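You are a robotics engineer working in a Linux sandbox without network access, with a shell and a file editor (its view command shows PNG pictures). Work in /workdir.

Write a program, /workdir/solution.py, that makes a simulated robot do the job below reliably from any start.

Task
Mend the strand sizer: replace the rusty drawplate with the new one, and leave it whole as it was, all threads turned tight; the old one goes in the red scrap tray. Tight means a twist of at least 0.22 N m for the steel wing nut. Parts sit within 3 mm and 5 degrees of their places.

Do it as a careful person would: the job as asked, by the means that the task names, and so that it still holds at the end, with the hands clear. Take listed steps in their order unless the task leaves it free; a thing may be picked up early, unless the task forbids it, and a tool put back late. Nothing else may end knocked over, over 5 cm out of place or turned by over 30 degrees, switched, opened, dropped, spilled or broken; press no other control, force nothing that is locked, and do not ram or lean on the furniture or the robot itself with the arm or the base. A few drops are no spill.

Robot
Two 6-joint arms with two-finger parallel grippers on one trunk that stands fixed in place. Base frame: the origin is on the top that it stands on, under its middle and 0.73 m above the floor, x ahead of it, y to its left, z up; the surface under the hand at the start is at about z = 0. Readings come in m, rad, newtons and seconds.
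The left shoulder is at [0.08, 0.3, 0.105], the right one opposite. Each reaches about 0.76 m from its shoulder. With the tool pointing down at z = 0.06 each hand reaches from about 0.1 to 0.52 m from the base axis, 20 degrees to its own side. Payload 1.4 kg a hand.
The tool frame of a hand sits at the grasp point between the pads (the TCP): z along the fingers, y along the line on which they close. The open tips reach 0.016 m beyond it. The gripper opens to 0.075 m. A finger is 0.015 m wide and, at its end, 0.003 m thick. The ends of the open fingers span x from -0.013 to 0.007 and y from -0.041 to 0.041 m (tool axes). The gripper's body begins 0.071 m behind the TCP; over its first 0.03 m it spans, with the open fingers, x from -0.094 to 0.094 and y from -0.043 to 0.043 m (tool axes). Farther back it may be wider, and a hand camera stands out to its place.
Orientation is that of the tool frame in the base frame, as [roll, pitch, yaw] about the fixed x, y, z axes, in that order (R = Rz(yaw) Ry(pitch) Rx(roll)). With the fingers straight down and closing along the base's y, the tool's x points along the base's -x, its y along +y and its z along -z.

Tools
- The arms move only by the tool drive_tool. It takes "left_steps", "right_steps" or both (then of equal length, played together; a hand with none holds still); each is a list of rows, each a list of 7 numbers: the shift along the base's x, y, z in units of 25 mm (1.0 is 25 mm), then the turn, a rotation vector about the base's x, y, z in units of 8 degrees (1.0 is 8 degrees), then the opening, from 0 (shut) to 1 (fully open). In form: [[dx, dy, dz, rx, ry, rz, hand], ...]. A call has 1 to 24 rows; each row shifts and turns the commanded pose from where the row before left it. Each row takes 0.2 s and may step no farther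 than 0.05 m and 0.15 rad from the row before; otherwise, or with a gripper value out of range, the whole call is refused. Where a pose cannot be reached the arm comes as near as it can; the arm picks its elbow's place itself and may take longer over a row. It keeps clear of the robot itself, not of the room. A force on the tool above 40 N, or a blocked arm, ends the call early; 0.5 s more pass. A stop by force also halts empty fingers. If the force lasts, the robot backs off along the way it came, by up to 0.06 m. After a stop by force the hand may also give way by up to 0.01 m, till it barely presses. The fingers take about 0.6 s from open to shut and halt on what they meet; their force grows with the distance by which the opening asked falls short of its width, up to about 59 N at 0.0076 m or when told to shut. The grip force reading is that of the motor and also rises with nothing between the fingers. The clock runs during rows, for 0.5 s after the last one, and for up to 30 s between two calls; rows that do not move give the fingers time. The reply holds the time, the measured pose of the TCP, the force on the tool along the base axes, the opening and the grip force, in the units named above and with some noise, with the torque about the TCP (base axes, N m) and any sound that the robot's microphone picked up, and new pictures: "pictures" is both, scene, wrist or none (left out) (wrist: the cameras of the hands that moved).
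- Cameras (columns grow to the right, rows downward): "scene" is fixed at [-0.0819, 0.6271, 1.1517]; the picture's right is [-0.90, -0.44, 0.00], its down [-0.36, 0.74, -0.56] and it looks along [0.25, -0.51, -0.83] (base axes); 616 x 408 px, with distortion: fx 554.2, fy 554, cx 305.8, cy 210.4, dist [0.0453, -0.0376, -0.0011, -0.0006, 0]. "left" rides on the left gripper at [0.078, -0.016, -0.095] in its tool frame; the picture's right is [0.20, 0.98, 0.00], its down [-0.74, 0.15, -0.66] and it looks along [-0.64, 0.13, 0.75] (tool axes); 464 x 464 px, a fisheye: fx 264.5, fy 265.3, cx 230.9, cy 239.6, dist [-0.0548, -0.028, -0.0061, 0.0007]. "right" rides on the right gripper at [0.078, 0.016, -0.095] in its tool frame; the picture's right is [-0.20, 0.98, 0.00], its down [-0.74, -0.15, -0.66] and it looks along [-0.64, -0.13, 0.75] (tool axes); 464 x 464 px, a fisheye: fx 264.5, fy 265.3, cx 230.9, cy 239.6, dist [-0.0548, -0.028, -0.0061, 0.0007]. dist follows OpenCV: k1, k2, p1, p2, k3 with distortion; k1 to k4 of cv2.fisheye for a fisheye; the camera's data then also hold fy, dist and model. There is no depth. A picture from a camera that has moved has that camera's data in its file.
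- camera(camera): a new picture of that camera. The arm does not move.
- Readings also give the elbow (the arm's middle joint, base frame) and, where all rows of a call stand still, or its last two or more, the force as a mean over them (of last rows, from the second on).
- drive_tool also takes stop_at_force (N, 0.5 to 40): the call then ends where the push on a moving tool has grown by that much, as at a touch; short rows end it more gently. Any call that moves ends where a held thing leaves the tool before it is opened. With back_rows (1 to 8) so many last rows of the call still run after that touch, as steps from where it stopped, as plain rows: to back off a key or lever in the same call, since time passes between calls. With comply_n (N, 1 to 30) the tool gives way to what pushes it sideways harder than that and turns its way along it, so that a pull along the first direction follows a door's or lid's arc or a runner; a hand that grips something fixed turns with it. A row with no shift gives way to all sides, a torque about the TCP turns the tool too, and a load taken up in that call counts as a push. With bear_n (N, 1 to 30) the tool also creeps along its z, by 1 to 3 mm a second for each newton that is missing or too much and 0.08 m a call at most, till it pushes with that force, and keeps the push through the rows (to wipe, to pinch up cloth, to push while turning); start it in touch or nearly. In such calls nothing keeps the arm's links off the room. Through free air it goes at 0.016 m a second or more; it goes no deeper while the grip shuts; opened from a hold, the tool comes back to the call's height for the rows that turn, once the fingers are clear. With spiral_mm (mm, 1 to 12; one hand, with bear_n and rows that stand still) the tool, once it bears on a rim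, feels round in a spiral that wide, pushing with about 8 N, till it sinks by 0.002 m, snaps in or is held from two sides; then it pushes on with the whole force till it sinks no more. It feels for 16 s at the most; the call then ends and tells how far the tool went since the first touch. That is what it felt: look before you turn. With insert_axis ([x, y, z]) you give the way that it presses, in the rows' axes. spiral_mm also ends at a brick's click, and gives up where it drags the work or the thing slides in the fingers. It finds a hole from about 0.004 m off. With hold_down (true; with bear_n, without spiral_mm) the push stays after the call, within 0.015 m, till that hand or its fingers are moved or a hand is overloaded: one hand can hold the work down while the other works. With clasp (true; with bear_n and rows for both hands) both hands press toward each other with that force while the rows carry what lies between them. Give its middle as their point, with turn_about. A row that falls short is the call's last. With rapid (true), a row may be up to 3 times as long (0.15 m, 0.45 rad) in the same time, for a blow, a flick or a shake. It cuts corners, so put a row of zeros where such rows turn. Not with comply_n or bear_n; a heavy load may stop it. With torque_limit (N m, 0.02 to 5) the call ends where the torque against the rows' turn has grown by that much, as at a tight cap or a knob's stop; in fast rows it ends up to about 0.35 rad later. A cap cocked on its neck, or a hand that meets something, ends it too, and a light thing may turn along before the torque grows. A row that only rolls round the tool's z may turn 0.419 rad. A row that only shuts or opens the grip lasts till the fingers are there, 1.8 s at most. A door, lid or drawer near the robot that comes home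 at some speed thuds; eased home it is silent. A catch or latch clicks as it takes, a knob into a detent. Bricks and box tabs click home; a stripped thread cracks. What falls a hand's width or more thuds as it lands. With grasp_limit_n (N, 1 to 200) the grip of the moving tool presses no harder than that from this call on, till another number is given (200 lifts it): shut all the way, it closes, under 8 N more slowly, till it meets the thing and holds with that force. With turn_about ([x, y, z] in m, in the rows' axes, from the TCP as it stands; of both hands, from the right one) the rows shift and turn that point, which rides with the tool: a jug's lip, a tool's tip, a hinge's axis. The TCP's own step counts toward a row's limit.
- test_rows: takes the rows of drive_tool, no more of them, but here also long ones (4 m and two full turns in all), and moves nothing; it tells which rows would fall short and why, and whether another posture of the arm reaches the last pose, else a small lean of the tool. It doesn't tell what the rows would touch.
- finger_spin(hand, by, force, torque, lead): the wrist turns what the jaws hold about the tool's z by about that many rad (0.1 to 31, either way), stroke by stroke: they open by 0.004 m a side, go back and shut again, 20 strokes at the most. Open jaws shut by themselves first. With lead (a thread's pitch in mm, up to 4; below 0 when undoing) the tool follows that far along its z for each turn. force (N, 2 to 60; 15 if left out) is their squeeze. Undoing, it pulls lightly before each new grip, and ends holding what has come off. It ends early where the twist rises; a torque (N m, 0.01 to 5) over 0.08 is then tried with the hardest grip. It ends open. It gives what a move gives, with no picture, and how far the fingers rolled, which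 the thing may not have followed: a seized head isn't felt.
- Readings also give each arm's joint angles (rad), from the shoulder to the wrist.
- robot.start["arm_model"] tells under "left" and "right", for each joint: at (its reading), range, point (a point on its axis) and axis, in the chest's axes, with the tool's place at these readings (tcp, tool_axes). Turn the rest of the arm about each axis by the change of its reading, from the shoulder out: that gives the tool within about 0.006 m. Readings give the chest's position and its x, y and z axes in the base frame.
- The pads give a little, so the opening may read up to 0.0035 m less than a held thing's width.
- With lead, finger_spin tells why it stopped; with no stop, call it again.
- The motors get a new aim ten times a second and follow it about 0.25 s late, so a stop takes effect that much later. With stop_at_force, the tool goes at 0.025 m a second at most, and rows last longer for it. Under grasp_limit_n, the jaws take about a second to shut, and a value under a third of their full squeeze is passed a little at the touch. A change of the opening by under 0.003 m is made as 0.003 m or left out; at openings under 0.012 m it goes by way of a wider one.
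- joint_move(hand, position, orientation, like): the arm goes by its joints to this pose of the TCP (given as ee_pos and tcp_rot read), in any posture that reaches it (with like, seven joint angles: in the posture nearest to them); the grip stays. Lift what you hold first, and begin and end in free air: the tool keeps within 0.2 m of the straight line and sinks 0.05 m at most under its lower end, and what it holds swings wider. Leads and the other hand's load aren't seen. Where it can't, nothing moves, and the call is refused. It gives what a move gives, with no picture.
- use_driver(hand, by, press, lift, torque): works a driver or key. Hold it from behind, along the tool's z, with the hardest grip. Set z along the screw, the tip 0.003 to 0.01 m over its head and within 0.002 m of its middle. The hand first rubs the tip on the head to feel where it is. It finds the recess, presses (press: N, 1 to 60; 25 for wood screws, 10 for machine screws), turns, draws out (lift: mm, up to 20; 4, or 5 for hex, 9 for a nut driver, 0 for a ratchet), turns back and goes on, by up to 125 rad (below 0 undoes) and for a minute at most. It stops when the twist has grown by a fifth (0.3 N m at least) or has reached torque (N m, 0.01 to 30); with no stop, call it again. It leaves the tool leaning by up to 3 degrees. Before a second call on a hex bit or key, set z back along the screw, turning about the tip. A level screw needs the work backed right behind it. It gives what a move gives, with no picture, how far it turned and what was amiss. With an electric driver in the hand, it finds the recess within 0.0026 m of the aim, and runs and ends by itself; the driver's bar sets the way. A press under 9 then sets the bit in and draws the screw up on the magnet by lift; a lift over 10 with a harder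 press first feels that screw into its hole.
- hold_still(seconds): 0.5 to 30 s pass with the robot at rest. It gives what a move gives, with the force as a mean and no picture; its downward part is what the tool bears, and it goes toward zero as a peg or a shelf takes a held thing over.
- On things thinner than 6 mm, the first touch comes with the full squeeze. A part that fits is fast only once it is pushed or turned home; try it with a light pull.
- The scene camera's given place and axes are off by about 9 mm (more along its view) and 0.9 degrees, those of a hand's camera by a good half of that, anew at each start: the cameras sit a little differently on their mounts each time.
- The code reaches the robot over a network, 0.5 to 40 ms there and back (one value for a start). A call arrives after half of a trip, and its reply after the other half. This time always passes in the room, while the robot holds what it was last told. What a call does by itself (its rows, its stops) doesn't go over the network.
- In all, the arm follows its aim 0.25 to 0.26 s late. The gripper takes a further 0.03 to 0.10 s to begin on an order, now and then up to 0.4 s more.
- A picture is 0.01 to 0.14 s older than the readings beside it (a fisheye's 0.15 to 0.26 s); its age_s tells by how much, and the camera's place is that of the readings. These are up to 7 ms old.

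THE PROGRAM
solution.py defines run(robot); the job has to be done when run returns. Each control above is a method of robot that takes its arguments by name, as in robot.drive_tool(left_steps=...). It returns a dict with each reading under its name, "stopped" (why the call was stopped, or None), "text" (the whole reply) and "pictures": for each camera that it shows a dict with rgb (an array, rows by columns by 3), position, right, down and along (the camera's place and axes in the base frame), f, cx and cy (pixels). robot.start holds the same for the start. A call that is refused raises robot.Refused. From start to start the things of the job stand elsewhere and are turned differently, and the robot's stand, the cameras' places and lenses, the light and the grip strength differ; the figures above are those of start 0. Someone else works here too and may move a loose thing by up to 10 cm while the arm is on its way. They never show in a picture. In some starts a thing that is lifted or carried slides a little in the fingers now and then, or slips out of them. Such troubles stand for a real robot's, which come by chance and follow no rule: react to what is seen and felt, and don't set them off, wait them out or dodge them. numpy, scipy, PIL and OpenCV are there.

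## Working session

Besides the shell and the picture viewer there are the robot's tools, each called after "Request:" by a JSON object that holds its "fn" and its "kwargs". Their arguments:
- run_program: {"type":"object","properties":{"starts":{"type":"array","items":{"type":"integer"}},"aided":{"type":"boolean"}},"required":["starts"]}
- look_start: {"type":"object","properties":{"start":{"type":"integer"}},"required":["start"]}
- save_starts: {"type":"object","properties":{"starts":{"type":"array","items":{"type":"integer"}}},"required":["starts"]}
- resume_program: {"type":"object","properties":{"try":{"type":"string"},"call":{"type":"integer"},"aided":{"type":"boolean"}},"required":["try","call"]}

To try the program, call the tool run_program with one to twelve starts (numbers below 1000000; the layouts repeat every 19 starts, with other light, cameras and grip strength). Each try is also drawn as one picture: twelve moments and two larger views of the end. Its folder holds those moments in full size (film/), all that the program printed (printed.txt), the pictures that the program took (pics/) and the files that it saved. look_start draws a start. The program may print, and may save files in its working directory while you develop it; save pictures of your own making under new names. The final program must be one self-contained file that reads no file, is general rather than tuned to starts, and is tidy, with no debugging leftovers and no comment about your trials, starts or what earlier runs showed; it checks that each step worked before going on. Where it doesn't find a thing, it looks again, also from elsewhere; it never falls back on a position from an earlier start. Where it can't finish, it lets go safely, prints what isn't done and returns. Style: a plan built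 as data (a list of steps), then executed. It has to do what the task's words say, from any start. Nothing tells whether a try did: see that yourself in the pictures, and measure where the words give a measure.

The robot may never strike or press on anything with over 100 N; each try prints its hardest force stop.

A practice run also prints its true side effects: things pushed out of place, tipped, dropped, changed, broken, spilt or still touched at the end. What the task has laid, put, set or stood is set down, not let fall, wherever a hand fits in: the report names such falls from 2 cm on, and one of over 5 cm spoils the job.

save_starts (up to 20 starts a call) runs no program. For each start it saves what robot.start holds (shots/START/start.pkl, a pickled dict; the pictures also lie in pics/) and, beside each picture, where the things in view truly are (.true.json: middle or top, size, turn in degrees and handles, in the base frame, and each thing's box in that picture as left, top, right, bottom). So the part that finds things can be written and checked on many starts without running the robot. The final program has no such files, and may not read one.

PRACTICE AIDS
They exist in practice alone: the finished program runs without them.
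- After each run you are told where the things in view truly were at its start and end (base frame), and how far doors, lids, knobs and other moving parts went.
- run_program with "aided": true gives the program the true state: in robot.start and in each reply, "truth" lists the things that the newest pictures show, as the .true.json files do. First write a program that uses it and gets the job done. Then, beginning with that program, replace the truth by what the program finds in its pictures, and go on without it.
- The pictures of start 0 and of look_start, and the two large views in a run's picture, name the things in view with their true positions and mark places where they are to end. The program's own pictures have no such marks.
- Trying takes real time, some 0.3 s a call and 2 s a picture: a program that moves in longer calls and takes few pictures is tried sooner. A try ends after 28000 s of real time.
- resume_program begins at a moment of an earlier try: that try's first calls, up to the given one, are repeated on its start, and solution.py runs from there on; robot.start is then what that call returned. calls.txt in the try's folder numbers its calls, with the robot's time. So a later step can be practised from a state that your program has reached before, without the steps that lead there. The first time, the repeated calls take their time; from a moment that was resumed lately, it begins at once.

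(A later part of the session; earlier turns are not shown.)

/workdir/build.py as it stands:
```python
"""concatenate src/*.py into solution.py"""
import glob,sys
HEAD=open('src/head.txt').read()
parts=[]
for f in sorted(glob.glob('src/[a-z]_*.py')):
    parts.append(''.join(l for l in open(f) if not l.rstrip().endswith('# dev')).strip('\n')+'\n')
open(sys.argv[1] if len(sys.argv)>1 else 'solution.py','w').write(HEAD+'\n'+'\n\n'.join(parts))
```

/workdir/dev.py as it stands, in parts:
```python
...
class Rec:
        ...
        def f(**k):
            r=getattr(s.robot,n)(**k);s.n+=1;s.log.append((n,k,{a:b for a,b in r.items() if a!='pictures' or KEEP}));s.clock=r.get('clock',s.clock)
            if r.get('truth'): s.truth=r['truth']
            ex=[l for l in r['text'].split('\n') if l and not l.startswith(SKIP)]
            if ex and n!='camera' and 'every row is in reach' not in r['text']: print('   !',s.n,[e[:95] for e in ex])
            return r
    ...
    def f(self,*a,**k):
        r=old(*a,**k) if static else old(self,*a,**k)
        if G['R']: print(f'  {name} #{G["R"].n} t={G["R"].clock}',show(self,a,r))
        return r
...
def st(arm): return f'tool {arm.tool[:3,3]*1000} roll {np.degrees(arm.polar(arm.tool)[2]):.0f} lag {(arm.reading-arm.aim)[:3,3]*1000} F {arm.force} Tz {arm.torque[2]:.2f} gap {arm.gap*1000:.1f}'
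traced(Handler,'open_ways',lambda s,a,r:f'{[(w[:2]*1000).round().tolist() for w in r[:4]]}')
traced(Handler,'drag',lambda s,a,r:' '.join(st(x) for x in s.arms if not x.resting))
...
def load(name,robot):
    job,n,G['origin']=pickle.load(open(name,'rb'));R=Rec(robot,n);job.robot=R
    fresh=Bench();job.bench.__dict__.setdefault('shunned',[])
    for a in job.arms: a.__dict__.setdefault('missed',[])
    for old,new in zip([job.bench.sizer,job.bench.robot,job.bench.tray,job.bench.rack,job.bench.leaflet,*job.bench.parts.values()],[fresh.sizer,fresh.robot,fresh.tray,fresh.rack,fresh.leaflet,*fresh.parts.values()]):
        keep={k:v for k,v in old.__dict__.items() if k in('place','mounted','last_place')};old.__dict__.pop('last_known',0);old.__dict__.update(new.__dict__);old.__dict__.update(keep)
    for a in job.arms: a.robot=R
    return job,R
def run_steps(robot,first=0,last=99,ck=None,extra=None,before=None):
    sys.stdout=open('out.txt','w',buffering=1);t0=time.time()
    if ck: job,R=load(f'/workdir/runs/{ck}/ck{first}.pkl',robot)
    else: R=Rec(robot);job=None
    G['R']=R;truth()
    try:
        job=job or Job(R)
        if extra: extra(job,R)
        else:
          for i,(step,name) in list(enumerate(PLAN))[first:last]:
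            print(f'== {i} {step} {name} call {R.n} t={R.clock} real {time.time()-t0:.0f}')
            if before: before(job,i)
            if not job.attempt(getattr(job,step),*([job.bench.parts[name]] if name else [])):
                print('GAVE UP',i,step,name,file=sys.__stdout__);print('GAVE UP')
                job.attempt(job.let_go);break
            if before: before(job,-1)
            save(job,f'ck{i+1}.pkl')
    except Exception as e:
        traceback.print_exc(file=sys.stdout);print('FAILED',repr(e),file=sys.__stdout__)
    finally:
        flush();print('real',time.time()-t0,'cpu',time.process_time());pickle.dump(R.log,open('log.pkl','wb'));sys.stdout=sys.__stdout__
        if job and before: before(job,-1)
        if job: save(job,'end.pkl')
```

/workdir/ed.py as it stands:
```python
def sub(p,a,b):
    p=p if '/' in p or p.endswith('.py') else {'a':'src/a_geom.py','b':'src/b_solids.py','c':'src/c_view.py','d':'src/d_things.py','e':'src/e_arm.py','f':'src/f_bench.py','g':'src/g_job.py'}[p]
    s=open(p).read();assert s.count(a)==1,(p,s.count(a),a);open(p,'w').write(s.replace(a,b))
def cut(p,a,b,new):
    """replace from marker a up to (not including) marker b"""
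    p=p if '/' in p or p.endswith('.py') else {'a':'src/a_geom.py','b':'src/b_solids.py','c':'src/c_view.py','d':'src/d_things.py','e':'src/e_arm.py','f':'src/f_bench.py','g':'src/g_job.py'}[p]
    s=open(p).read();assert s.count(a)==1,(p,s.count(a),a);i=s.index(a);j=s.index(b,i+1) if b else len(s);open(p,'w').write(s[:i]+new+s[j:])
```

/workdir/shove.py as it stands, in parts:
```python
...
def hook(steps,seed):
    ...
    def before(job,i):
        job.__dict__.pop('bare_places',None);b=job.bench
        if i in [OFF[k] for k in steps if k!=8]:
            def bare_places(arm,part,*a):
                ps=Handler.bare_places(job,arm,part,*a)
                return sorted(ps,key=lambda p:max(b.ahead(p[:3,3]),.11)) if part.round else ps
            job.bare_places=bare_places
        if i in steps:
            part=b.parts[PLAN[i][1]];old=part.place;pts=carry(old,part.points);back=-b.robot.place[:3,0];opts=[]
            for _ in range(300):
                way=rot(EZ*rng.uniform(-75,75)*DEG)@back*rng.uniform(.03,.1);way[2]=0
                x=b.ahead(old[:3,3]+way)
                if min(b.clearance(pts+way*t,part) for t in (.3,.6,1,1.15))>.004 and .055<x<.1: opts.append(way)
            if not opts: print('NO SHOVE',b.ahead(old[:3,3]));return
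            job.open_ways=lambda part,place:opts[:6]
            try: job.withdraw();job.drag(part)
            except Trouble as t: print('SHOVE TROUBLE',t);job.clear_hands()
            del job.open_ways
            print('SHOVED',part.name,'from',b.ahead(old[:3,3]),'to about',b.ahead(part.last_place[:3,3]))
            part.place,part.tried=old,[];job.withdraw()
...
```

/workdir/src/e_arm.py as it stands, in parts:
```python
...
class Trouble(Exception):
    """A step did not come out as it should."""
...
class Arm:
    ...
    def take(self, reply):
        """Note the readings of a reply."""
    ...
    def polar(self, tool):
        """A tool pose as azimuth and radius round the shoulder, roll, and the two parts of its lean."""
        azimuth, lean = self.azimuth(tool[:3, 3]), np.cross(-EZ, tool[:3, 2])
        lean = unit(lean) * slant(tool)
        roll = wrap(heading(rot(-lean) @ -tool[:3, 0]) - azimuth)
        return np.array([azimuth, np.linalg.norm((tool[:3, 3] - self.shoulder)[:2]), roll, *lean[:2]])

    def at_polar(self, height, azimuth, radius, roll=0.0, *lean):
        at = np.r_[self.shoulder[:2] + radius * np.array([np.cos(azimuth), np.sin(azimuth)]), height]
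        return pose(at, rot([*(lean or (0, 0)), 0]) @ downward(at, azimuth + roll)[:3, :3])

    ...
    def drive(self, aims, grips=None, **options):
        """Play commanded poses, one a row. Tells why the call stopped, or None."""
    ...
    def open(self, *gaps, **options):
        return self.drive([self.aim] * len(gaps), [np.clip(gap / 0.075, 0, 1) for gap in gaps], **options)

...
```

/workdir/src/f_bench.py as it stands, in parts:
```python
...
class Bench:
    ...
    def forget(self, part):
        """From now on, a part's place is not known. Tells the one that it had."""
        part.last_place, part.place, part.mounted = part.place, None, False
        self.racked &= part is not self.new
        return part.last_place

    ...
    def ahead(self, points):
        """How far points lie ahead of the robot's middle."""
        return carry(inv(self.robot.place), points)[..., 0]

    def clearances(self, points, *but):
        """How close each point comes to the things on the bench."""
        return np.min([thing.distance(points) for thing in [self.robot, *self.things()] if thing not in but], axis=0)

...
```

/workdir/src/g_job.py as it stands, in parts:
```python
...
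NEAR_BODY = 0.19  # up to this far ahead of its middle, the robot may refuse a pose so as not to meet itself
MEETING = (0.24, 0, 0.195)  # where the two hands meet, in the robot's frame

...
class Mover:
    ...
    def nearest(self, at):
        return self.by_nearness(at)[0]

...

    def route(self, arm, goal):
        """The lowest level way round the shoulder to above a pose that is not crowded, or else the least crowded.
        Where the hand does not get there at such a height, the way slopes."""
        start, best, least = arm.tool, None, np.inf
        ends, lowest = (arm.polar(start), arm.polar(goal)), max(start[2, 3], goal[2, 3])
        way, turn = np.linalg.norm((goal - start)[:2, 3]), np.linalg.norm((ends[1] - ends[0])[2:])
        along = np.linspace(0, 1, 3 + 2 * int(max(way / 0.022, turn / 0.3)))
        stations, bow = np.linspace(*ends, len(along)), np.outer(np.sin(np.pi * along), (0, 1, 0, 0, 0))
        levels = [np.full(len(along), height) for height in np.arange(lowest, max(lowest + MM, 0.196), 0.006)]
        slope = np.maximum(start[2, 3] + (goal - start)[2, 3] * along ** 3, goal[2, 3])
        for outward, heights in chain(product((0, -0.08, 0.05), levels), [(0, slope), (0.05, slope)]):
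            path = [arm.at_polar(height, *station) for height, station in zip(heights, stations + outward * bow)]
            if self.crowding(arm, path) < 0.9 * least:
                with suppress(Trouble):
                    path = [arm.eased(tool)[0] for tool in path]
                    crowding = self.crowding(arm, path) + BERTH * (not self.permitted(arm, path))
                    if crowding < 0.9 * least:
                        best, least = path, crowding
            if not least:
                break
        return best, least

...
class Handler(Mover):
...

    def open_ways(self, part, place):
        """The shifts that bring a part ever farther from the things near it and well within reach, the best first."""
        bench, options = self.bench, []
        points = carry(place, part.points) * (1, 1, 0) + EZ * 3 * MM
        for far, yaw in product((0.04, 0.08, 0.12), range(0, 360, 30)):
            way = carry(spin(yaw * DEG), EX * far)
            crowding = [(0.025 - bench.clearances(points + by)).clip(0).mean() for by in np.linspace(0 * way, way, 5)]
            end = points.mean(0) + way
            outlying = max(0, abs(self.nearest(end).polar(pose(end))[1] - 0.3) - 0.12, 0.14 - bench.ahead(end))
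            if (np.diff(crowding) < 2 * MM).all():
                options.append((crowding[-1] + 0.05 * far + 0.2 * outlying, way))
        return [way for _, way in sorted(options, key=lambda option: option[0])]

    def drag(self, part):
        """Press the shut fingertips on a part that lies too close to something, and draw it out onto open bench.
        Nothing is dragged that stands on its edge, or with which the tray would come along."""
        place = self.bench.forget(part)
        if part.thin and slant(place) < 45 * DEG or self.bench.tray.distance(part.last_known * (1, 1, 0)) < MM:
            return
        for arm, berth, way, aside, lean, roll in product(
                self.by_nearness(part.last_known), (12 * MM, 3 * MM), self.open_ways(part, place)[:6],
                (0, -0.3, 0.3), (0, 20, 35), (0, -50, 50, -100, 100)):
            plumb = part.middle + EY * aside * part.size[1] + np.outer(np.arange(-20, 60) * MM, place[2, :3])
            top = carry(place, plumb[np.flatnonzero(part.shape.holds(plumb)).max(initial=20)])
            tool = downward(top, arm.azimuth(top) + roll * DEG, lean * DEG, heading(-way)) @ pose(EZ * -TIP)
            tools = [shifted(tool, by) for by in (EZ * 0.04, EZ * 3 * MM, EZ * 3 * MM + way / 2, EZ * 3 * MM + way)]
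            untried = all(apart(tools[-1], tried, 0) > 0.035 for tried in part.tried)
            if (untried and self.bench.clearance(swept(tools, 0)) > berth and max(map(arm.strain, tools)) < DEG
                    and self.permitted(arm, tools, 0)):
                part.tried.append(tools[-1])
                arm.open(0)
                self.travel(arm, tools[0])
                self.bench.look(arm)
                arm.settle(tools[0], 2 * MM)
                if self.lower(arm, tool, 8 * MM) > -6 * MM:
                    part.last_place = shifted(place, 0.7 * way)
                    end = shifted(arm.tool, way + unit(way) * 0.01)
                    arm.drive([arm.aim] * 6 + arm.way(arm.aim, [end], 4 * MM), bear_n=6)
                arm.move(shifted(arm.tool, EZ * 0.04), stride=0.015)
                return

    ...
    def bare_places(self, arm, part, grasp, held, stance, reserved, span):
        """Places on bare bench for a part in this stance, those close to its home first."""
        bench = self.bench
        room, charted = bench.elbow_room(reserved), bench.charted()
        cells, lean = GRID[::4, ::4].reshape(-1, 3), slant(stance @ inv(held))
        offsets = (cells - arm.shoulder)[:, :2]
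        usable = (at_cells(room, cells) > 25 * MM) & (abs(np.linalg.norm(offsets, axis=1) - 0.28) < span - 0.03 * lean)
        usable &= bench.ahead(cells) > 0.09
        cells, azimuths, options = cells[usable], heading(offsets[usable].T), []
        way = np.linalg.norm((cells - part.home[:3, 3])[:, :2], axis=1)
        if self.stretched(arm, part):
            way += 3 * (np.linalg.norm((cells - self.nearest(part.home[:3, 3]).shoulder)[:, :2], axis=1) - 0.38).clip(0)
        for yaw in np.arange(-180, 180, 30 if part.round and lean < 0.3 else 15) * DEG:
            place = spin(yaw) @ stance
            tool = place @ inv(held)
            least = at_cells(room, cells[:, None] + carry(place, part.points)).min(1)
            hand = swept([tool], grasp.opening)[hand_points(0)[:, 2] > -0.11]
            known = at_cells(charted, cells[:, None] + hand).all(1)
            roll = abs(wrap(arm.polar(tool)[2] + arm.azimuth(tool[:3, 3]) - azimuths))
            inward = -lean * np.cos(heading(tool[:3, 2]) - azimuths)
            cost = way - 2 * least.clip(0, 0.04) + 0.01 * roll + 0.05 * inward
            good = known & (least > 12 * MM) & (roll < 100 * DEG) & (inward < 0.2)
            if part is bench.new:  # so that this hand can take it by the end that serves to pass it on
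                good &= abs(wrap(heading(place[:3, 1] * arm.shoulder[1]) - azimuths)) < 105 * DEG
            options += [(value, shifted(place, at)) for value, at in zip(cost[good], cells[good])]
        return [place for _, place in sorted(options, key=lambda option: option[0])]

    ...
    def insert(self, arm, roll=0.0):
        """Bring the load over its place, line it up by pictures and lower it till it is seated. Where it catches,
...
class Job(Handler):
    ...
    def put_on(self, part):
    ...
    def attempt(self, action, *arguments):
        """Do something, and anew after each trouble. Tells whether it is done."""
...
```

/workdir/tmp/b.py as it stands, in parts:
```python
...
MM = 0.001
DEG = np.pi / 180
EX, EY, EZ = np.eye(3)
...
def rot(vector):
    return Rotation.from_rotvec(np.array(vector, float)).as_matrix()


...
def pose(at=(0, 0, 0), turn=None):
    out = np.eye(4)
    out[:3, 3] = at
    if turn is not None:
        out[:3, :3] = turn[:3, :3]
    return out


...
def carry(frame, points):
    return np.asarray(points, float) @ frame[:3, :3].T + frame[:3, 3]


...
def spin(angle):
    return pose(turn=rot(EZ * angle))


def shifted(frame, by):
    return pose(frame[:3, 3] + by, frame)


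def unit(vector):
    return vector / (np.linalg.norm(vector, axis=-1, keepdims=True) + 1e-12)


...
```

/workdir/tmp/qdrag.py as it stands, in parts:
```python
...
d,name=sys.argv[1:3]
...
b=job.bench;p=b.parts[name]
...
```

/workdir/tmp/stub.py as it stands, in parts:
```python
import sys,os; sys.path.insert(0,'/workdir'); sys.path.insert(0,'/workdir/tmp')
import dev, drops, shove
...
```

```bash
cd /workdir && cat > tmp/e43.py <<'EOF'
import sys; sys.path.insert(0,'/workdir')
from ed import *
cut('g','''    def route(self, arm, goal):''','''            if self.crowding(arm, path) < 0.9 * least:''','''    def route(self, arm, goal):
        """The lowest level way round the shoulder to above a pose that is not crowded, or else the least crowded.
        The higher it is, the farther it has to keep from the shoulder."""
        start, best, least = arm.tool, None, np.inf
        ends, lowest = (arm.polar(start), arm.polar(goal)), max(start[2, 3], goal[2, 3])
        way, turn = np.linalg.norm((goal - start)[:2, 3]), np.linalg.norm((ends[1] - ends[0])[2:])
        stations = np.linspace(*ends, 3 + 2 * int(max(way / 0.022, turn / 0.3)))
        bow = np.outer(np.sin(np.linspace(0, np.pi, len(stations))), (0, 1, 0, 0, 0))
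        for outward, height in product((0, -0.08, 0.05), np.arange(lowest, max(lowest + MM, 0.196), 0.006)):
            path = [arm.at_polar(height, azimuth, max(radius, 0.65 * height), *turning)
                    for azimuth, radius, *turning in stations + outward * bow]
''')
sub('g','''            crowding = [(0.025 - bench.clearances(points + by)).clip(0).mean() for by in np.linspace(0 * way, way, 5)]
            end = points.mean(0) + way
''','''            room = np.array([bench.clearances(points + by) for by in np.linspace(0 * way, way, 5)])
            crowding, blocked = (0.025 - room).clip(0).mean(1), ((room < MM) & (room[0] > MM)).any(0).mean()
            end = points.mean(0) + way
''')
sub('g','options.append((crowding[-1] + 0.05 * far + 0.2 * outlying, way))','options.append((crowding[-1] + 0.05 * (far + blocked ** 0.5) + 0.2 * outlying, way))')
sub('g','usable &= bench.ahead(cells) > 0.09','usable &= (bench.ahead(cells) > 0.09) & (np.linalg.norm(cells, axis=1) < WORKPLACE)')
sub('g','''MEETING = (''','''WORKPLACE = 0.47  # parts are set down within this distance of the sizer, well clear of the room's walls
MEETING = (''')
EOF
python3 tmp/e43.py; export OMP_NUM_THREADS=1 OPENBLAS_NUM_THREADS=1; cat > tmp/qways.py <<'EOF'
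import sys; sys.path.insert(0,'/workdir')
from dev import *
import glob,re
for run in sys.argv[1:]:
    job,n,_=pickle.load(open(f'runs/{run}/end.pkl','rb'));b=job.bench
    txt=open(f'runs/{run}/out.txt').read()
    for m in re.finditer(r'open_ways #(\d+) t=\S+ (.*)',txt):
        n=int(m.group(1));name=re.findall(r'no hand gets at the (.*)|SHOVED (.*) from',txt[m.end():])
        if not name or not name[0][0]: continue
        part=b.parts[name[0][0]]
        fs=[f for f in sorted(glob.glob(f'runs/{run}/views/*.pkl')) if int(f[-8:-4])<=n];V=pickle.load(open(fs[-1],'rb'))
        for t in b.parts.values(): t.place=V['places'].get(t.name)
        idm=list(re.finditer(r'identify #\d+ t=\S+ '+part.name+r'.*True merit \S+ \[(.*)\] tilt (\d+)',txt[:m.start()]))
        if not idm: continue
        at=np.array(idm[-1].group(1).split(),float)*MM;tl=int(idm[-1].group(2))
        if part is not b.new or run!='043_start223': continue
        place=pose(at,rot(EY*tl*DEG));part.place=None
        print(run,n,(carry(place,part.middle)*1000).round(),'was',m.group(2),'\n    now',[(w[:2]*1000).round().tolist() for w in job.open_ways(part,place)[:6]])
EOF
timeout 300 python3 tmp/qways.py 043_start223; cat tmp/qdrag.py | head -30
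```

```text
043_start223 329 [ -37. -199.   14.] was [[0.0, 80.0], [0.0, 40.0], [-20.0, 35.0], [-35.0, 20.0]] 
    now [[-40.0, 0.0], [-35.0, 20.0], [0.0, 40.0], [-20.0, 35.0], [-35.0, -20.0], [0.0, 80.0]]
043_start223 372 [ -44. -180.    4.] was [[0.0, 40.0], [20.0, 35.0], [0.0, 80.0], [-40.0, 69.0]] 
    now [[-40.0, 0.0], [-35.0, 20.0], [-35.0, -20.0], [20.0, 35.0], [0.0, 40.0], [-20.0, -35.0]]
043_start223 488 [ -45. -179.    5.] was [[0.0, 40.0], [20.0, 35.0], [0.0, 80.0], [-20.0, 35.0]] 
    now [[-40.0, 0.0], [-35.0, 20.0], [-35.0, -20.0], [20.0, 35.0], [0.0, 40.0], [-20.0, -35.0]]
043_start223 556 [ -61. -176.    2.] was [[20.0, 35.0], [0.0, 40.0], [35.0, 20.0], [40.0, 0.0]] 
    now [[-0.0, -40.0], [-20.0, -35.0], [-0.0, -120.0], [-0.0, -80.0], [-20.0, 35.0], [-40.0, 69.0]]
043_start223 598 [ -61. -176.    2.] was [[20.0, 35.0], [0.0, 40.0], [35.0, 20.0], [40.0, 0.0]] 
    now [[-0.0, -40.0], [-20.0, -35.0], [-0.0, -120.0], [-0.0, -80.0], [-20.0, 35.0], [-40.0, 69.0]]
043_start223 632 [ -61. -176.    2.] was [[20.0, 35.0], [0.0, 40.0], [35.0, 20.0], [40.0, 0.0]] 
    now [[-0.0, -40.0], [-20.0, -35.0], [-0.0, -120.0], [-0.0, -80.0], [-20.0, 35.0], [-40.0, 69.0]]
import sys; sys.path.insert(0,'/workdir')
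import dev
from dev import *
class Dummy: start={};Refused=KeyError
class Stop(Exception): pass
d,name=sys.argv[1:3]
job,R=dev.load(f'runs/{d}/end.pkl',Dummy())
b=job.bench;p=b.parts[name]
if p.place is None: p.place=p.last_place
place=p.place
print(place[:3,3]*1000,'hemmed',b.hemmed_in(p))
for a in job.arms:
    a.open=lambda *a,**k:None
    if len(sys.argv)>3: a.missed=a.missed[:1]
def travel(arm,t):
    print(arm.side,'base',carry(inv(b.robot.place),t[:3,3])*1000,'in part',carry(inv(place),t[:3,3])*1000,'roll',np.degrees(arm.polar(t)[2]).round(),'lean',np.degrees(slant(t)).round(),'clear robot',(b.robot.distance(swept([shifted(t,-EZ*.037)],0)).min()*1000).round(1),'way',(p.tried[-1]-t)[:2,3]*1000)
    raise Stop
job.travel=travel
G['R']=None
for k in range(3):
    p.place=place;t0=time.time()
    try: job.drag(p);print('none')
    except Stop: pass
    print(round(time.time()-t0,1),'s')
```

```bash
cd /workdir && cat > tmp/e44.py <<'EOF'
import sys; sys.path.insert(0,'/workdir')
from ed import *
cut('g','''    def open_ways(self, part, place):''','''    def drag(self, part):''','''    def open_ways(self, part, place):
        """Ways that bring a part away from the things near it and well within reach, the best first. Each is the
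        shift after a short first leg, and the shift at the end."""
        bench, options, ways = self.bench, [], []
        points = carry(place, part.points) * (1, 1, 0) + EZ * 3 * MM
        for yaw, bend, far in product(range(0, 360, 30), range(-90, 91, 30), (0.02, 0.06, 0.1)):
            first = carry(spin(yaw * DEG), EX * 0.025)
            whole = first + carry(spin((yaw + bend) * DEG), EX * far)
            room = np.array([bench.clearances(points + by) for by in (0 * first, *np.linspace(first, whole, 5))])
            crowding, blocked = (0.025 - room[-1]).clip(0).mean(), ((room < MM) & (room[0] > MM)).any(0).mean()
            end = points.mean(0) + whole
            outlying = max(0, abs(self.nearest(end).polar(pose(end))[1] - 0.3) - 0.12, 0.14 - bench.ahead(end))
            cost = crowding + 0.08 * blocked ** 0.5 + 0.2 * outlying + 0.03 * far + 2e-5 * abs(bend)
            options.append((cost, first, whole))
        for _, first, whole in sorted(options, key=lambda option: option[0]):
            if all(np.linalg.norm(whole - other) > 0.03 for _, other in ways):
                ways.append((first, whole))
        return ways

''')
sub('g','''        for arm, berth, way, aside, lean, roll in product(''','''        for arm, berth, (first, way), aside, lean, roll in product(''')
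sub('g','''            tools = [shifted(tool, by) for by in (EZ * 0.04, EZ * 3 * MM, EZ * 3 * MM + way / 2, EZ * 3 * MM + way)]
''','''            tools = [shifted(tool, EZ * 3 * MM + by) for by in (EZ * 0.037, 0, *np.linspace(first, way, 3))]
''')
sub('g','''                    end = shifted(arm.tool, way + unit(way) * 0.01)
                    arm.drive([arm.aim] * 6 + arm.way(arm.aim, [end], 4 * MM), bear_n=6)
''','''                    ends = [shifted(arm.tool, by + unit(by) * 8 * MM) for by in (first, way)]
                    arm.drive([arm.aim] * 6 + arm.way(arm.aim, ends, 4 * MM), bear_n=6)
''')
sub('dev.py','[(w[:2]*1000).round().tolist() for w in r[:4]]','[(np.array(w)[:,:2]*1000).round().tolist() for w in r[:4]]')
sub('tmp/qways.py','(w[:2]*1000).round().tolist() for w in job.open_ways(part,place)[:6]','(np.array(w)[:,:2]*1000).round().astype(int).tolist() for w in job.open_ways(part,place)[:6]')
sub('shove.py','opts.append(way)','opts.append((way/2,way))')
EOF
python3 tmp/e44.py; export OMP_NUM_THREADS=1 OPENBLAS_NUM_THREADS=1; time timeout 300 python3 tmp/qways.py 043_start223
```

```text
043_start223 329 [ -37. -199.   14.] was [[0.0, 80.0], [0.0, 40.0], [-20.0, 35.0], [-35.0, 20.0]] 
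    now [[[-25, 0], [-35, 17]], [[-25, 0], [-35, -17]], [[-22, -13], [-22, -113]], [[-25, 0], [-25, -60]], [[-25, 0], [-55, 52]], [[-12, 22], [5, 32]]]
043_start223 372 [ -44. -180.    4.] was [[0.0, 40.0], [20.0, 35.0], [0.0, 80.0], [-40.0, 69.0]] 
    now [[[-25, 0], [-35, 17]], [[-25, 0], [-25, -20]], [[-13, -22], [-13, -122]], [[-22, -13], [-22, -73]], [[25, 0], [25, 20]], [[22, -13], [42, -13]]]
043_start223 488 [ -45. -179.    5.] was [[0.0, 40.0], [20.0, 35.0], [0.0, 80.0], [-20.0, 35.0]] 
    now [[[-25, 0], [-35, 17]], [[-25, 0], [-25, -20]], [[-13, -22], [-13, -122]], [[-13, -22], [-13, -82]], [[25, 0], [42, -10]], [[25, 0], [25, 20]]]
043_start223 556 [ -61. -176.    2.] was [[20.0, 35.0], [0.0, 40.0], [35.0, 20.0], [40.0, 0.0]] 
    now [[[0, -25], [0, -45]], [[0, -25], [0, -125]], [[0, -25], [0, -85]], [[-22, 12], [-22, 32]], [[-12, 22], [-42, 74]], [[0, 25], [20, 25]]]
043_start223 598 [ -61. -176.    2.] was [[20.0, 35.0], [0.0, 40.0], [35.0, 20.0], [40.0, 0.0]] 
    now [[[0, -25], [0, -45]], [[0, -25], [0, -125]], [[0, -25], [0, -85]], [[-22, 12], [-22, 32]], [[-12, 22], [-42, 74]], [[0, 25], [20, 25]]]
043_start223 632 [ -61. -176.    2.] was [[20.0, 35.0], [0.0, 40.0], [35.0, 20.0], [40.0, 0.0]] 
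    now [[[0, -25], [0, -45]], [[0, -25], [0, -125]], [[0, -25], [0, -85]], [[-22, 12], [-22, 32]], [[-12, 22], [-42, 74]], [[0, 25], [20, 25]]]
real	0m7.393s
user	0m7.272s
sys	0m0.064s
```

```bash
cd /workdir && cat > solution.py <<'EOF'
import sys,os; sys.path.insert(0,'/workdir'); sys.path.insert(0,'/workdir/tmp')
import dev
from dev import *
def extra(job,R):
    R.n=310;b=job.bench
    for arm in job.arms: arm.take(R.start);arm.aim=arm.reading
    l,r=job.arms;r.grip=0;r.resting=False;l.resting=True
    b.new.place=pose(r.tool[:3,3]-EZ*.05);b.forget(b.new);b.new.fell=True
    first=[1]
    def act():
        if first: first.pop();raise Trouble('slipped')
        job.put_on(b.new)
    print('DONE',job.attempt(act))
def run(robot):
    dev.run_steps(robot,7,8,ck='043_start223',extra=extra)
EOF
```

```text
(no output)
```

Request:
{"fn": "resume_program", "kwargs": {"try": "043_start223", "call": 310, "aided": true}}

```text
start 223: the program ran to its end; ended at 975 s after 367 calls; force stops 0; side effects: none; picture: runs/046_start223/film.png
truly, at the start (base frame, m): new drawplate middle [0.23, -0.29, 0.034], turned -90.0 degrees; green clamp bar middle [0.23, -0.04, 0.088], turned -90.0 degrees; brass collar middle [0.23, 0.034, 0.103], turned -90.0 degrees; brass collar middle [0.23, -0.114, 0.103], turned -90.0 degrees; steel wing nut middle [0.23, 0.034, 0.122], turned -90.0 degrees; steel wing nut middle [0.23, -0.114, 0.122], turned -90.0 degrees; rusty drawplate middle [0.23, -0.04, 0.052], turned -90.0 degrees; sizer scrap top [0.25, 0.22, 0.004], turned -90.0 degrees; red scrap tray middle [0.25, 0.22, 0.015], turned -90.0 degrees; leaflet middle [0.488, -0.02, 0.133], turned -99.0 degrees; narrow key stave middle [0.335,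 0.72, 0.073], turned 180.0 degrees
truly, at the end (base frame, m): new drawplate middle [0.23, -0.04, 0.052], turned -90.0 degrees; green clamp bar middle [0.132, -0.036, 0.008], turned -89.0 degrees; brass collar middle [0.13, 0.134, 0.007], turned -90.0 degrees; brass collar middle [0.125, -0.478, 0.007], turned 90.0 degrees; steel wing nut middle [0.342, 0.052, 0.012], turned -119.0 degrees; steel wing nut middle [0.331, -0.071, 0.012], turned -120.0 degrees; rusty drawplate middle [0.231, 0.22, 0.005], turned -87.0 degrees; sizer scrap top [0.25, 0.22, 0.004], turned -90.0 degrees; leaflet middle [0.488, -0.02, 0.133], turned -99.0 degrees; red scrap tray middle [0.25, 0.22, 0.015], turned -90.0 degrees
```

```bash
cd /workdir; cp solution.py tmp/res223.py; cp tmp/solution_040.py solution.py; cat runs/046_start223/out.txt | grep -v "^  go\|^  look\|felt\|^  settle\|oddities\|guess" | cut -c1-200 | uniq -w 12 -c | head -120
```

```text
      1        truth [(' wing nut', 101, -31, 12, -120.0, 0), (' wing nut', 112, 92, 12, -119.0, 0), ('clamp bar', -98, 0, 8, -90.0, 0), ('crap tray', 20, 260, 15, -90.0, 0), ('drawplate', -36, -199, 13, -94.
      1 Trouble: slipped
      1        truth [('drawplate', -37, -199, 13, -93.0, 115)]
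      1       lopsided 1.5917052086047436
      1   identify #327 t=563.5 new plate near [ -25.38 -202.41    0.  ] True merit 1.44 [ -62.46 -198.74    3.31] tilt 67
      1   choose #329 t=588.3 None
      1   open_ways #329 t=588.3 [[[-22.0, 12.0], [-39.0, 22.0]], [[25.0, 0.0], [35.0, 17.0]], [[-25.0, 0.0], [-35.0, -17.0]], [[-22.0, -13.0], [-22.0, -113.0]]]
      1    ! 339 ['stopped in row 5 (right hand): the force on the tool changed by as much as was asked; the comma']
      1   lower #339 t=600.7 above 2.1 tool [ -35.01 -166.63   32.89] roll -50 lag [0. 0. 0.] F [-0.2  0.8  4.1] Tz -0.01 gap 0.0
      1   drag #341 t=606.5 tool [ -76.76 -143.08   47.43] roll -69 lag [  1.1  -0.8 -12.7] F [-0.5 -0.8 -1.2] Tz -0.00 gap 0.0
      1 Trouble: no hand gets at the new plate
      1        truth [('drawplate', -53, -185, 1, -90.0, 90)]
      1       lopsided 0.8910796037403436
      1   identify #374 t=637.7 new plate near [ -56.93 -175.68    0.  ] True merit 1.56 [ -80.6  -184.94   -1.  ] tilt 89
      1    ! 378 ['left hand would fall short: row 4 (row 4: the arm would meet the other arm; short by 0.009 m an']
      1    ! 379 ["right hand would fall short: row 4 (row 4: the arm would meet the robot's body; short by 0.007 "]
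      1    ! 380 ['left hand would fall short: row 4 (row 4: the arm would meet the other arm; short by 0.009 m an']
      1    ! 381 ["right hand would fall short: row 4 (row 4: the arm would meet the robot's body; short by 0.006 "]
      1    ! 382 ['left hand would fall short: row 4 (row 4: the arm would meet the other arm; short by 0.009 m an']
      1    ! 383 ["right hand would fall short: row 4 (row 4: the arm would meet the robot's body; short by 0.007 "]
      1   choose #385 t=659.4 new plate right [-14.     0.11  27.5 ] w 55/75 makeshift 4.10 lean 1 roll 51
      1   follow #390 t=667.4 new plate True [ -81.7  -184.5     0.63    0.55   89.38    0.22]
      1    ! 392 ['stopped in row 4 (right hand): the force on the tool changed by as much as was asked; the comma']
      1 Trouble: the right arm was stopped: stopped in row 4 (right hand): the force on the tool changed by as much as was asked; the commanded pose now lies on the row's line, as far along as the tool got
      1   open_ways #397 t=676.7 [[[-22.0, 12.0], [-22.0, 32.0]], [[-22.0, -13.0], [-12.0, -30.0]], [[-0.0, -25.0], [-0.0, -125.0]], [[-13.0, -22.0], [-13.0, -82.0]]]
      1    ! 415 ['stopped in row 3 (right hand): the force on the tool changed by as much as was asked; the comma']
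      1   lower #415 t=694.5 above 4.2 tool [ -57.46 -180.68   20.74] roll -52 lag [0. 0. 0.] F [0.6 0.3 5.2] Tz 0.02 gap 0.0
      1   drag #418 t=703.5 tool [-105.15 -139.6    51.51] roll -78 lag [ 1.7 -1.7 -9.3] F [-0.5  0.6 -0.6] Tz 0.02 gap 0.0
      1 Trouble: no hand gets at the new plate
      1        truth [('clamp bar', -98, 1, 8, -90.0, 0), ('drawplate', -103, -146, 1, -89.0, 90)]
      1       lopsided 1.021163955627016
      1   identify #467 t=740.2 new plate near [ -98.55 -140.68    0.  ] True merit 1.50 [-129.93 -146.55   -0.64] tilt 89
      1    ! 471 ["right hand would fall short: row 3, 4 (row 3: the arm would meet the robot's body; short by 0.0"]
      1    ! 472 ["right hand would fall short: row 3, 4 (row 3: the arm would meet the robot's body; short by 0.0"]
      1    ! 473 ["right hand would fall short: row 3, 4 (row 3: the arm would meet the robot's body; short by 0.0"]
      1    ! 474 ["right hand would fall short: row 3, 4 (row 3: the arm would meet the robot's body; short by 0.0"]
      1    ! 475 ["right hand would fall short: row 3, 4 (row 3: the arm would meet the robot's body; short by 0.0"]
      1   choose #476 t=764.0 new plate right [-14.    38.13  27.5 ] w 55/75 makeshift 3.50 lean 1 roll 18
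      2   follow #481 t=773.0 new plate True [-131.58 -146.66    2.09   -0.34   89.27    0.91]
      1   grip #486 t=778.8 tool [-107.92 -109.35   17.22] roll 16 lag [-3.4 -1.6  2.3] F [-1.8 -0.   5. ] Tz 0.02 gap 55.0
      2        truth [('drawplate', -106, -147, 1, -87.0, 90)]
      1   lift #489 t=782.2 tool [-106.3  -106.01   39.39] roll 16 lag [-1.2  2.1 -1.3] F [-0.2  0.1 -1.8] Tz 0.02 gap 55.0
      1   parking #553 t=782.2 new plate [ 106.56 -212.88    1.5   119.27   15.7  -119.27]
      1        truth [('drawplate', 81, -222, 27, 104.0, 91)]
      1    ! 574 ['stopped in row 4 (right hand): the force on the tool changed by as much as was asked; the comma']
      1   lower #574 t=831.9 above 2.0 tool [  89.23 -254.75   18.39] roll -79 lag [0. 0. 0.] F [0.6 0.5 2. ] Tz 0.03 gap 54.6
      1   release #577 t=834.5 tool [  90.58 -255.44   30.15] roll -79 lag [ 1.  -0.6 -1.2] F [-0.9  1.1 -1.6] Tz 0.04 gap 74.9
      1        truth [('drawplate', 81, -217, 1, 104.0, 90)]
      1   follow #578 t=834.5 new plate True [ 106.61 -211.93    4.34  120.51   14.74 -119.91]
      1   choose #578 t=834.5 new plate right [-14.   -38.08  27.5 ] w 55/75 makeshift 2.90 lean 0 roll 84
      2   follow #584 t=845.8 new plate True [ 105.87 -209.43    3.39  120.26   15.05 -119.79]
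      1   grip #589 t=850.9 tool [  70.43 -178.74   17.34] roll 83 lag [1.5 0.8 0.7] F [0.6 1.5 0.8] Tz 0.04 gap 54.6
      2        truth [('drawplate', 81, -217, 1, 103.0, 90)]
      1   lift #592 t=854.2 tool [  68.05 -179.3    40.89] roll 83 lag [-0.9  0.3 -1.8] F [ 0.2 -0.3 -1.7] Tz -0.02 gap 54.6
      2        truth [('drawplate', -14, 47, 181, 0.0, 134)]
      1   follow #599 t=867.6 new plate True [-13.69  29.1  163.5  -36.57  35.73  84.22]
      1   follow #602 t=869.7 new plate True [-14.03  28.61 163.31 -36.46  35.69  84.11]
      1   grip #605 t=873.3 tool [-29.33  64.32 196.65] roll 63 lag [-0.1 -0.9 -0.6] F [ 1.1 -0.6  0.4] Tz 0.04 gap 2.0
      2        truth [('drawplate', -47, 1, 113, -90.0, 178)]
      1    ! 619 ['stopped in row 5 (left hand): the force on the tool changed by as much as was asked; the comman']
      1   lower #619 t=898.8 above 6.1 tool [-30.02  15.86  79.36] roll -22 lag [0. 0. 0.] F [-0.91  2.5   0.9 ] Tz 0.01 gap 2.0
      1   grip #624 t=903.2 tool [-30.46  14.89  74.43] roll -23 lag [-0.2 -1.9  0.6] F [-0.6 -0.9  4.5] Tz 0.00 gap 2.0
      2        truth [('drawplate', -29, 2, 52, -90.0, 180)]
      1   lift #627 t=906.1 tool [-28.92  14.4   94.65] roll -23 lag [ 0.3 -2.7 -3. ] F [-0.   0.3 -2.4] Tz -0.01 gap 2.0
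      1   square_up #627 t=906.1 tool [-28.92  14.4   94.65] roll -23 lag [ 0.3 -2.7 -3. ] F [-0.   0.3 -2.4] Tz -0.01 gap 2.0
      3        truth [('drawplate', -45, -2, 115, -90.0, 179)]
      1    ! 644 ['stopped in row 4 (left hand): the force on the tool changed by as much as was asked; the comman']
      1   lower #644 t=930.4 above 5.2 tool [ -0.77  14.05 128.45] roll -27 lag [0. 0. 0.] F [-1.4  1.1 -1.4] Tz -0.02 gap 2.0
      2        truth [('drawplate', 0, 1, 118, -90.0, 179)]
      1    ! 653 ['stopped in row 3 (left hand): the force on the tool changed by as much as was asked; the comman']
      1   lower #653 t=944.1 above 5.2 tool [ -0.5   14.02 128.51] roll -27 lag [0. 0. 0.] F [-0.4  0.9 -2.2] Tz -0.01 gap 2.0
      2        truth [('drawplate', 0, 2, 118, -90.0, 178)]
      1    ! 660 ['stopped in row 3 (left hand): the force on the tool changed by as much as was asked; the comman']
      1   lower #660 t=953.5 above 4.8 tool [ -0.5   15.84 128.1 ] roll -27 lag [0. 0. 0.] F [-0.7  0.9 -1.4] Tz -0.02 gap 2.0
      2        truth [('drawplate', 0, 2, 118, -90.0, 179)]
      1   lower #671 t=968.0 above -0.5 tool [ -0.4   11.54 122.81] roll -26 lag [ 0.6 -0.2  0.6] F [-0.1 -0.1 -0.2] Tz 0.01 gap 2.0
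      1    ! 673 ['stopped in row 5 (left hand): the force on the tool changed by as much as was asked; the comman']
      1   lower #673 t=971.9 above 1.2 tool [ 0.33 13.19 75.78] roll -27 lag [0. 0. 0.] F [-0.4  1.8 -0.7] Tz 0.01 gap 2.0
      1   release #676 t=974.7 tool [ -0.48  15.2  103.98] roll -27 lag [-0.8  1.5 -1.7] F [ 0.1  0.8 -1.2] Tz 0.02 gap 23.8
      1        truth [('drawplate', 0, 0, 52, -90.0, 180)]
      1   seated #677 t=974.7 new plate True [ 0.24 -0.13 23.88  0.    0.   -0.47]
      1 DONE True
      1 real 1317.6508910655975 cpu 188.880997479
```

```bash
cd /workdir && cmp solution.py tmp/solution_040.py && python3 build.py tmp/b.py && awk 'length>120' tmp/b.py; python3 -m py_compile tmp/b.py; diff tmp/solution_040.py tmp/b.py | head -220; ls runs/046_start223/*.jpg | tail -40 | tr '\n' ' '
```

```text
806a807,823
>     def rows(self, aims, grips):
>         """The rows that lead on through these commanded poses, and the command at their end."""
>         rows, at = [], self.aim
>         for aim, grip in zip(aims, grips):
>             step = np.r_[aim[:3, 3] - at[:3, 3], rotvec(aim @ inv(at))].round(4)  # the robot takes no finer steps
>             at = pose(at[:3, 3] + step[:3], rot(step[3:]) @ at[:3, :3])
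>             rows.append([*(step[:3] / 0.025), *(step[3:] / (8 * DEG)), float(grip)])
>         return rows, at
> 
>     def trial(self, tools):
>         """What the robot says of a way through these poses, taken a little closer to it. Nothing moves."""
>         ends = [np.r_[tool[2, 3], self.polar(tool)] for tool in (self.tool, tools[0])]
>         way = [self.at_polar(*station) for station in np.linspace(*ends, 5)[1:-1]]
>         way = [tool for tool in way if self.strain(tool) < np.inf] + tools[::1 + len(tools) // 20]
>         aims = [self.aim_for(shifted(tool, -3 * MM * self.stand[:3, 0])) for tool in way]
>         return self.robot.test_rows(**{self.side + "_steps": self.rows(aims, [self.grip] * len(aims))[0]})["text"]
> 
811,815c828
<             rows, at = [], self.aim
<             for aim, grip in zip(aims[first:first + 24], grips[first:]):
<                 step = np.r_[aim[:3, 3] - at[:3, 3], rotvec(aim @ inv(at))].round(4)  # the robot takes no finer steps
<                 at = pose(at[:3, 3] + step[:3], rot(step[3:]) @ at[:3, :3])
<                 rows.append([*(step[:3] / 0.025), *(step[3:] / (8 * DEG)), float(grip)])
---
>             rows, at = self.rows(aims[first:first + 24], grips[first:])
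986a1000,1003
>     def ahead(self, points):
>         """How far points lie ahead of the robot's middle."""
>         return carry(inv(self.robot.place), points)[..., 0]
> 
1268a1286,1287
> NEAR_BODY = 0.19  # up to this far ahead of its middle, the robot may refuse a pose so as not to meet itself
> WORKPLACE = 0.47  # parts are set down within this distance of the sizer, well clear of the room's walls
1284a1304,1306
>     def by_nearness(self, at):
>         return sorted(self.arms, key=lambda arm: arm.polar(pose(at))[1])
> 
1286c1308
<         return min(self.arms, key=lambda arm: arm.polar(pose(at))[1])
---
>         return self.by_nearness(at)[0]
1298a1321,1330
>     def permitted(self, arm, tools, gap=None):
>         """Whether the robot would let a hand go through these poses. Close to its body, it is asked. It goes by the
>         opening that the fingers have, so a resting hand first takes on the one that is meant."""
>         if self.bench.ahead([tool[:3, 3] for tool in tools]).min() > NEAR_BODY:
>             return True
>         if arm.resting and gap is not None and abs(arm.gap - gap) > 15 * MM:
>             arm.open(gap)
>         answer, (other,) = arm.trial(tools), set(self.arms) - {arm}
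>         return not ("robot's body" in answer or "other arm" in answer and other.resting)
> 
1300c1332,1333
<         """The lowest level way round the shoulder to above a pose that is not crowded, or else the least crowded."""
---
>         """The lowest level way round the shoulder to above a pose that is not crowded, or else the least crowded.
>         The higher it is, the farther it has to keep from the shoulder."""
1307c1340,1341
<             path = [arm.at_polar(height, *station) for station in stations + outward * bow]
---
>             path = [arm.at_polar(height, azimuth, max(radius, 0.65 * height), *turning)
>                     for azimuth, radius, *turning in stations + outward * bow]
1311c1345,1346
<                     if (crowding := self.crowding(arm, path)) < 0.9 * least:
---
>                     crowding = self.crowding(arm, path) + BERTH * (not self.permitted(arm, path))
>                     if crowding < 0.9 * least:
1357c1392,1393
<                 if arm.strain(tool) < 0.5 and self.bench.clearance(swept(arm.eased(tool)[:1], 0.075)) > 15 * MM:
---
>                 if (arm.strain(tool) < 0.5 and self.bench.clearance(swept(arm.eased(tool)[:1], 0.075)) > 15 * MM
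>                         and self.permitted(arm, [tool])):
1406,1407c1442
<         ahead = carry(inv(self.bench.robot.place), at)[0]
<         return ahead > -0.06 and 0.05 < self.nearest(at).polar(pose(at))[1] < 0.56
---
>         return self.bench.ahead(at) > -0.06 and 0.05 < self.nearest(at).polar(pose(at))[1] < 0.56
1412c1447
<         for arm in sorted(self.arms, key=lambda arm: arm is not self.nearest(part.last_known)):
---
>         for arm in self.by_nearness(part.last_known):
1497c1532
<                 if value < least:
---
>                 if value < least and self.permitted(arm, [part.place @ spin(turn) @ grasp.tool], grasp.opening):
1510,1511c1545,1547
<         """The shifts that bring a part ever farther from the things near it and well within reach, the best first."""
<         bench, options = self.bench, []
---
>         """Ways that bring a part away from the things near it and well within reach, the best first. Each is the
>         shift after a short first leg, and the shift at the end."""
>         bench, options, ways = self.bench, [], []
1513,1521c1549,1561
<         for far, yaw in product((0.04, 0.08, 0.12), range(0, 360, 30)):
<             way = carry(spin(yaw * DEG), EX * far)
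<             crowding = [(0.025 - bench.clearances(points + by)).clip(0).mean() for by in np.linspace(0 * way, way, 5)]
<             end = points.mean(0) + way
<             radius, ahead = self.nearest(end).polar(pose(end))[1], carry(inv(bench.robot.place), end)[0]
<             outlying = max(0, abs(radius - 0.3) - 0.12, 0.09 - ahead)
<             if (np.diff(crowding) < 2 * MM).all():
<                 options.append((crowding[-1] + 0.05 * far + 0.2 * outlying, way))
<         return [way for _, way in sorted(options, key=lambda option: option[0])]
---
>         for yaw, bend, far in product(range(0, 360, 30), range(-90, 91, 30), (0.02, 0.06, 0.1)):
>             first = carry(spin(yaw * DEG), EX * 0.025)
>             whole = first + carry(spin((yaw + bend) * DEG), EX * far)
>             room = np.array([bench.clearances(points + by) for by in (0 * first, *np.linspace(first, whole, 5))])
>             crowding, blocked = (0.025 - room[-1]).clip(0).mean(), ((room < MM) & (room[0] > MM)).any(0).mean()
>             end = points.mean(0) + whole
>             outlying = max(0, abs(self.nearest(end).polar(pose(end))[1] - 0.3) - 0.12, 0.14 - bench.ahead(end))
>             cost = crowding + 0.08 * blocked ** 0.5 + 0.2 * outlying + 0.03 * far + 2e-5 * abs(bend)
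>             options.append((cost, first, whole))
>         for _, first, whole in sorted(options, key=lambda option: option[0]):
>             if all(np.linalg.norm(whole - other) > 0.03 for _, other in ways):
>                 ways.append((first, whole))
>         return ways
1526c1566
<         place, arm = self.bench.forget(part), self.nearest(part.last_known)
---
>         place = self.bench.forget(part)
1529,1530c1569,1571
<         ways, rolls = self.open_ways(part, place)[:6], (0, -50, 50, -100, 100)
<         for berth, way, aside, lean, roll in product((12 * MM, 3 * MM), ways, (0, -0.3, 0.3), (0, 20, 35), rolls):
---
>         for arm, berth, (first, way), aside, lean, roll in product(
>                 self.by_nearness(part.last_known), (12 * MM, 3 * MM), self.open_ways(part, place)[:6],
>                 (0, -0.3, 0.3), (0, 20, 35), (0, -50, 50, -100, 100)):
1534c1575
<             tools = [shifted(tool, by) for by in (EZ * 0.04, EZ * 3 * MM, EZ * 3 * MM + way / 2, EZ * 3 * MM + way)]
---
>             tools = [shifted(tool, EZ * 3 * MM + by) for by in (EZ * 0.037, 0, *np.linspace(first, way, 3))]
1536c1577,1578
<             if untried and self.bench.clearance(swept(tools, 0)) > berth and max(map(arm.strain, tools)) < DEG:
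---
>             if (untried and self.bench.clearance(swept(tools, 0)) > berth and max(map(arm.strain, tools)) < DEG
>                     and self.permitted(arm, tools, 0)):
1544,1545c1586,1587
<                     end = shifted(arm.tool, way + unit(way) * 0.01)
<                     arm.drive([arm.aim] * 6 + arm.way(arm.aim, [end], 4 * MM), bear_n=6)
---
>                     ends = [shifted(arm.tool, by + unit(by) * 8 * MM) for by in (first, way)]
>                     arm.drive([arm.aim] * 6 + arm.way(arm.aim, ends, 4 * MM), bear_n=6)
1612a1655,1656
>             if self.bench.ahead(part.place[:3, 3]) < NEAR_BODY:
>                 self.withdraw()  # so that neither arm is in the way when the robot is asked about the other
1736c1780
<         usable &= carry(inv(bench.robot.place), cells)[:, 0] > 0.09
---
>         usable &= (bench.ahead(cells) > 0.09) & (np.linalg.norm(cells, axis=1) < WORKPLACE)
1770c1814
<                     if arm.load is not part or self.route(arm, tools[0])[1] == 0:
---
>                     if arm.load is not part or self.permitted(arm, tools) and not self.route(arm, tools[0])[1]:
runs/046_start223/v0358.jpg runs/046_start223/v0364.jpg runs/046_start223/v0369.jpg runs/046_start223/v0374.jpg runs/046_start223/v0390.jpg runs/046_start223/v0412.jpg runs/046_start223/v0426.jpg runs/046_start223/v0434.jpg runs/046_start223/v0441.jpg runs/046_start223/v0448.jpg runs/046_start223/v0457.jpg runs/046_start223/v0467.jpg runs/046_start223/v0481.jpg runs/046_start223/v0484.jpg runs/046_start223/v0487.jpg runs/046_start223/v0489.jpg runs/046_start223/v0571.jpg runs/046_start223/v0578.jpg runs/046_start223/v0584.jpg runs/046_start223/v0587.jpg runs/046_start223/v0590.jpg runs/046_start223/v0592.jpg runs/046_start223/v0595.jpg runs/046_start223/v0599.jpg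 runs/046_start223/v0602.jpg runs/046_start223/v0610.jpg runs/046_start223/v0614.jpg runs/046_start223/v0616.jpg runs/046_start223/v0625.jpg runs/046_start223/v0627.jpg runs/046_start223/v0631.jpg runs/046_start223/v0634.jpg runs/046_start223/v0637.jpg runs/046_start223/v0646.jpg runs/046_start223/v0648.jpg runs/046_start223/v0655.jpg runs/046_start223/v0657.jpg runs/046_start223/v0662.jpg runs/046_start223/v0666.jpg runs/046_start223/v0677.jpg 
```

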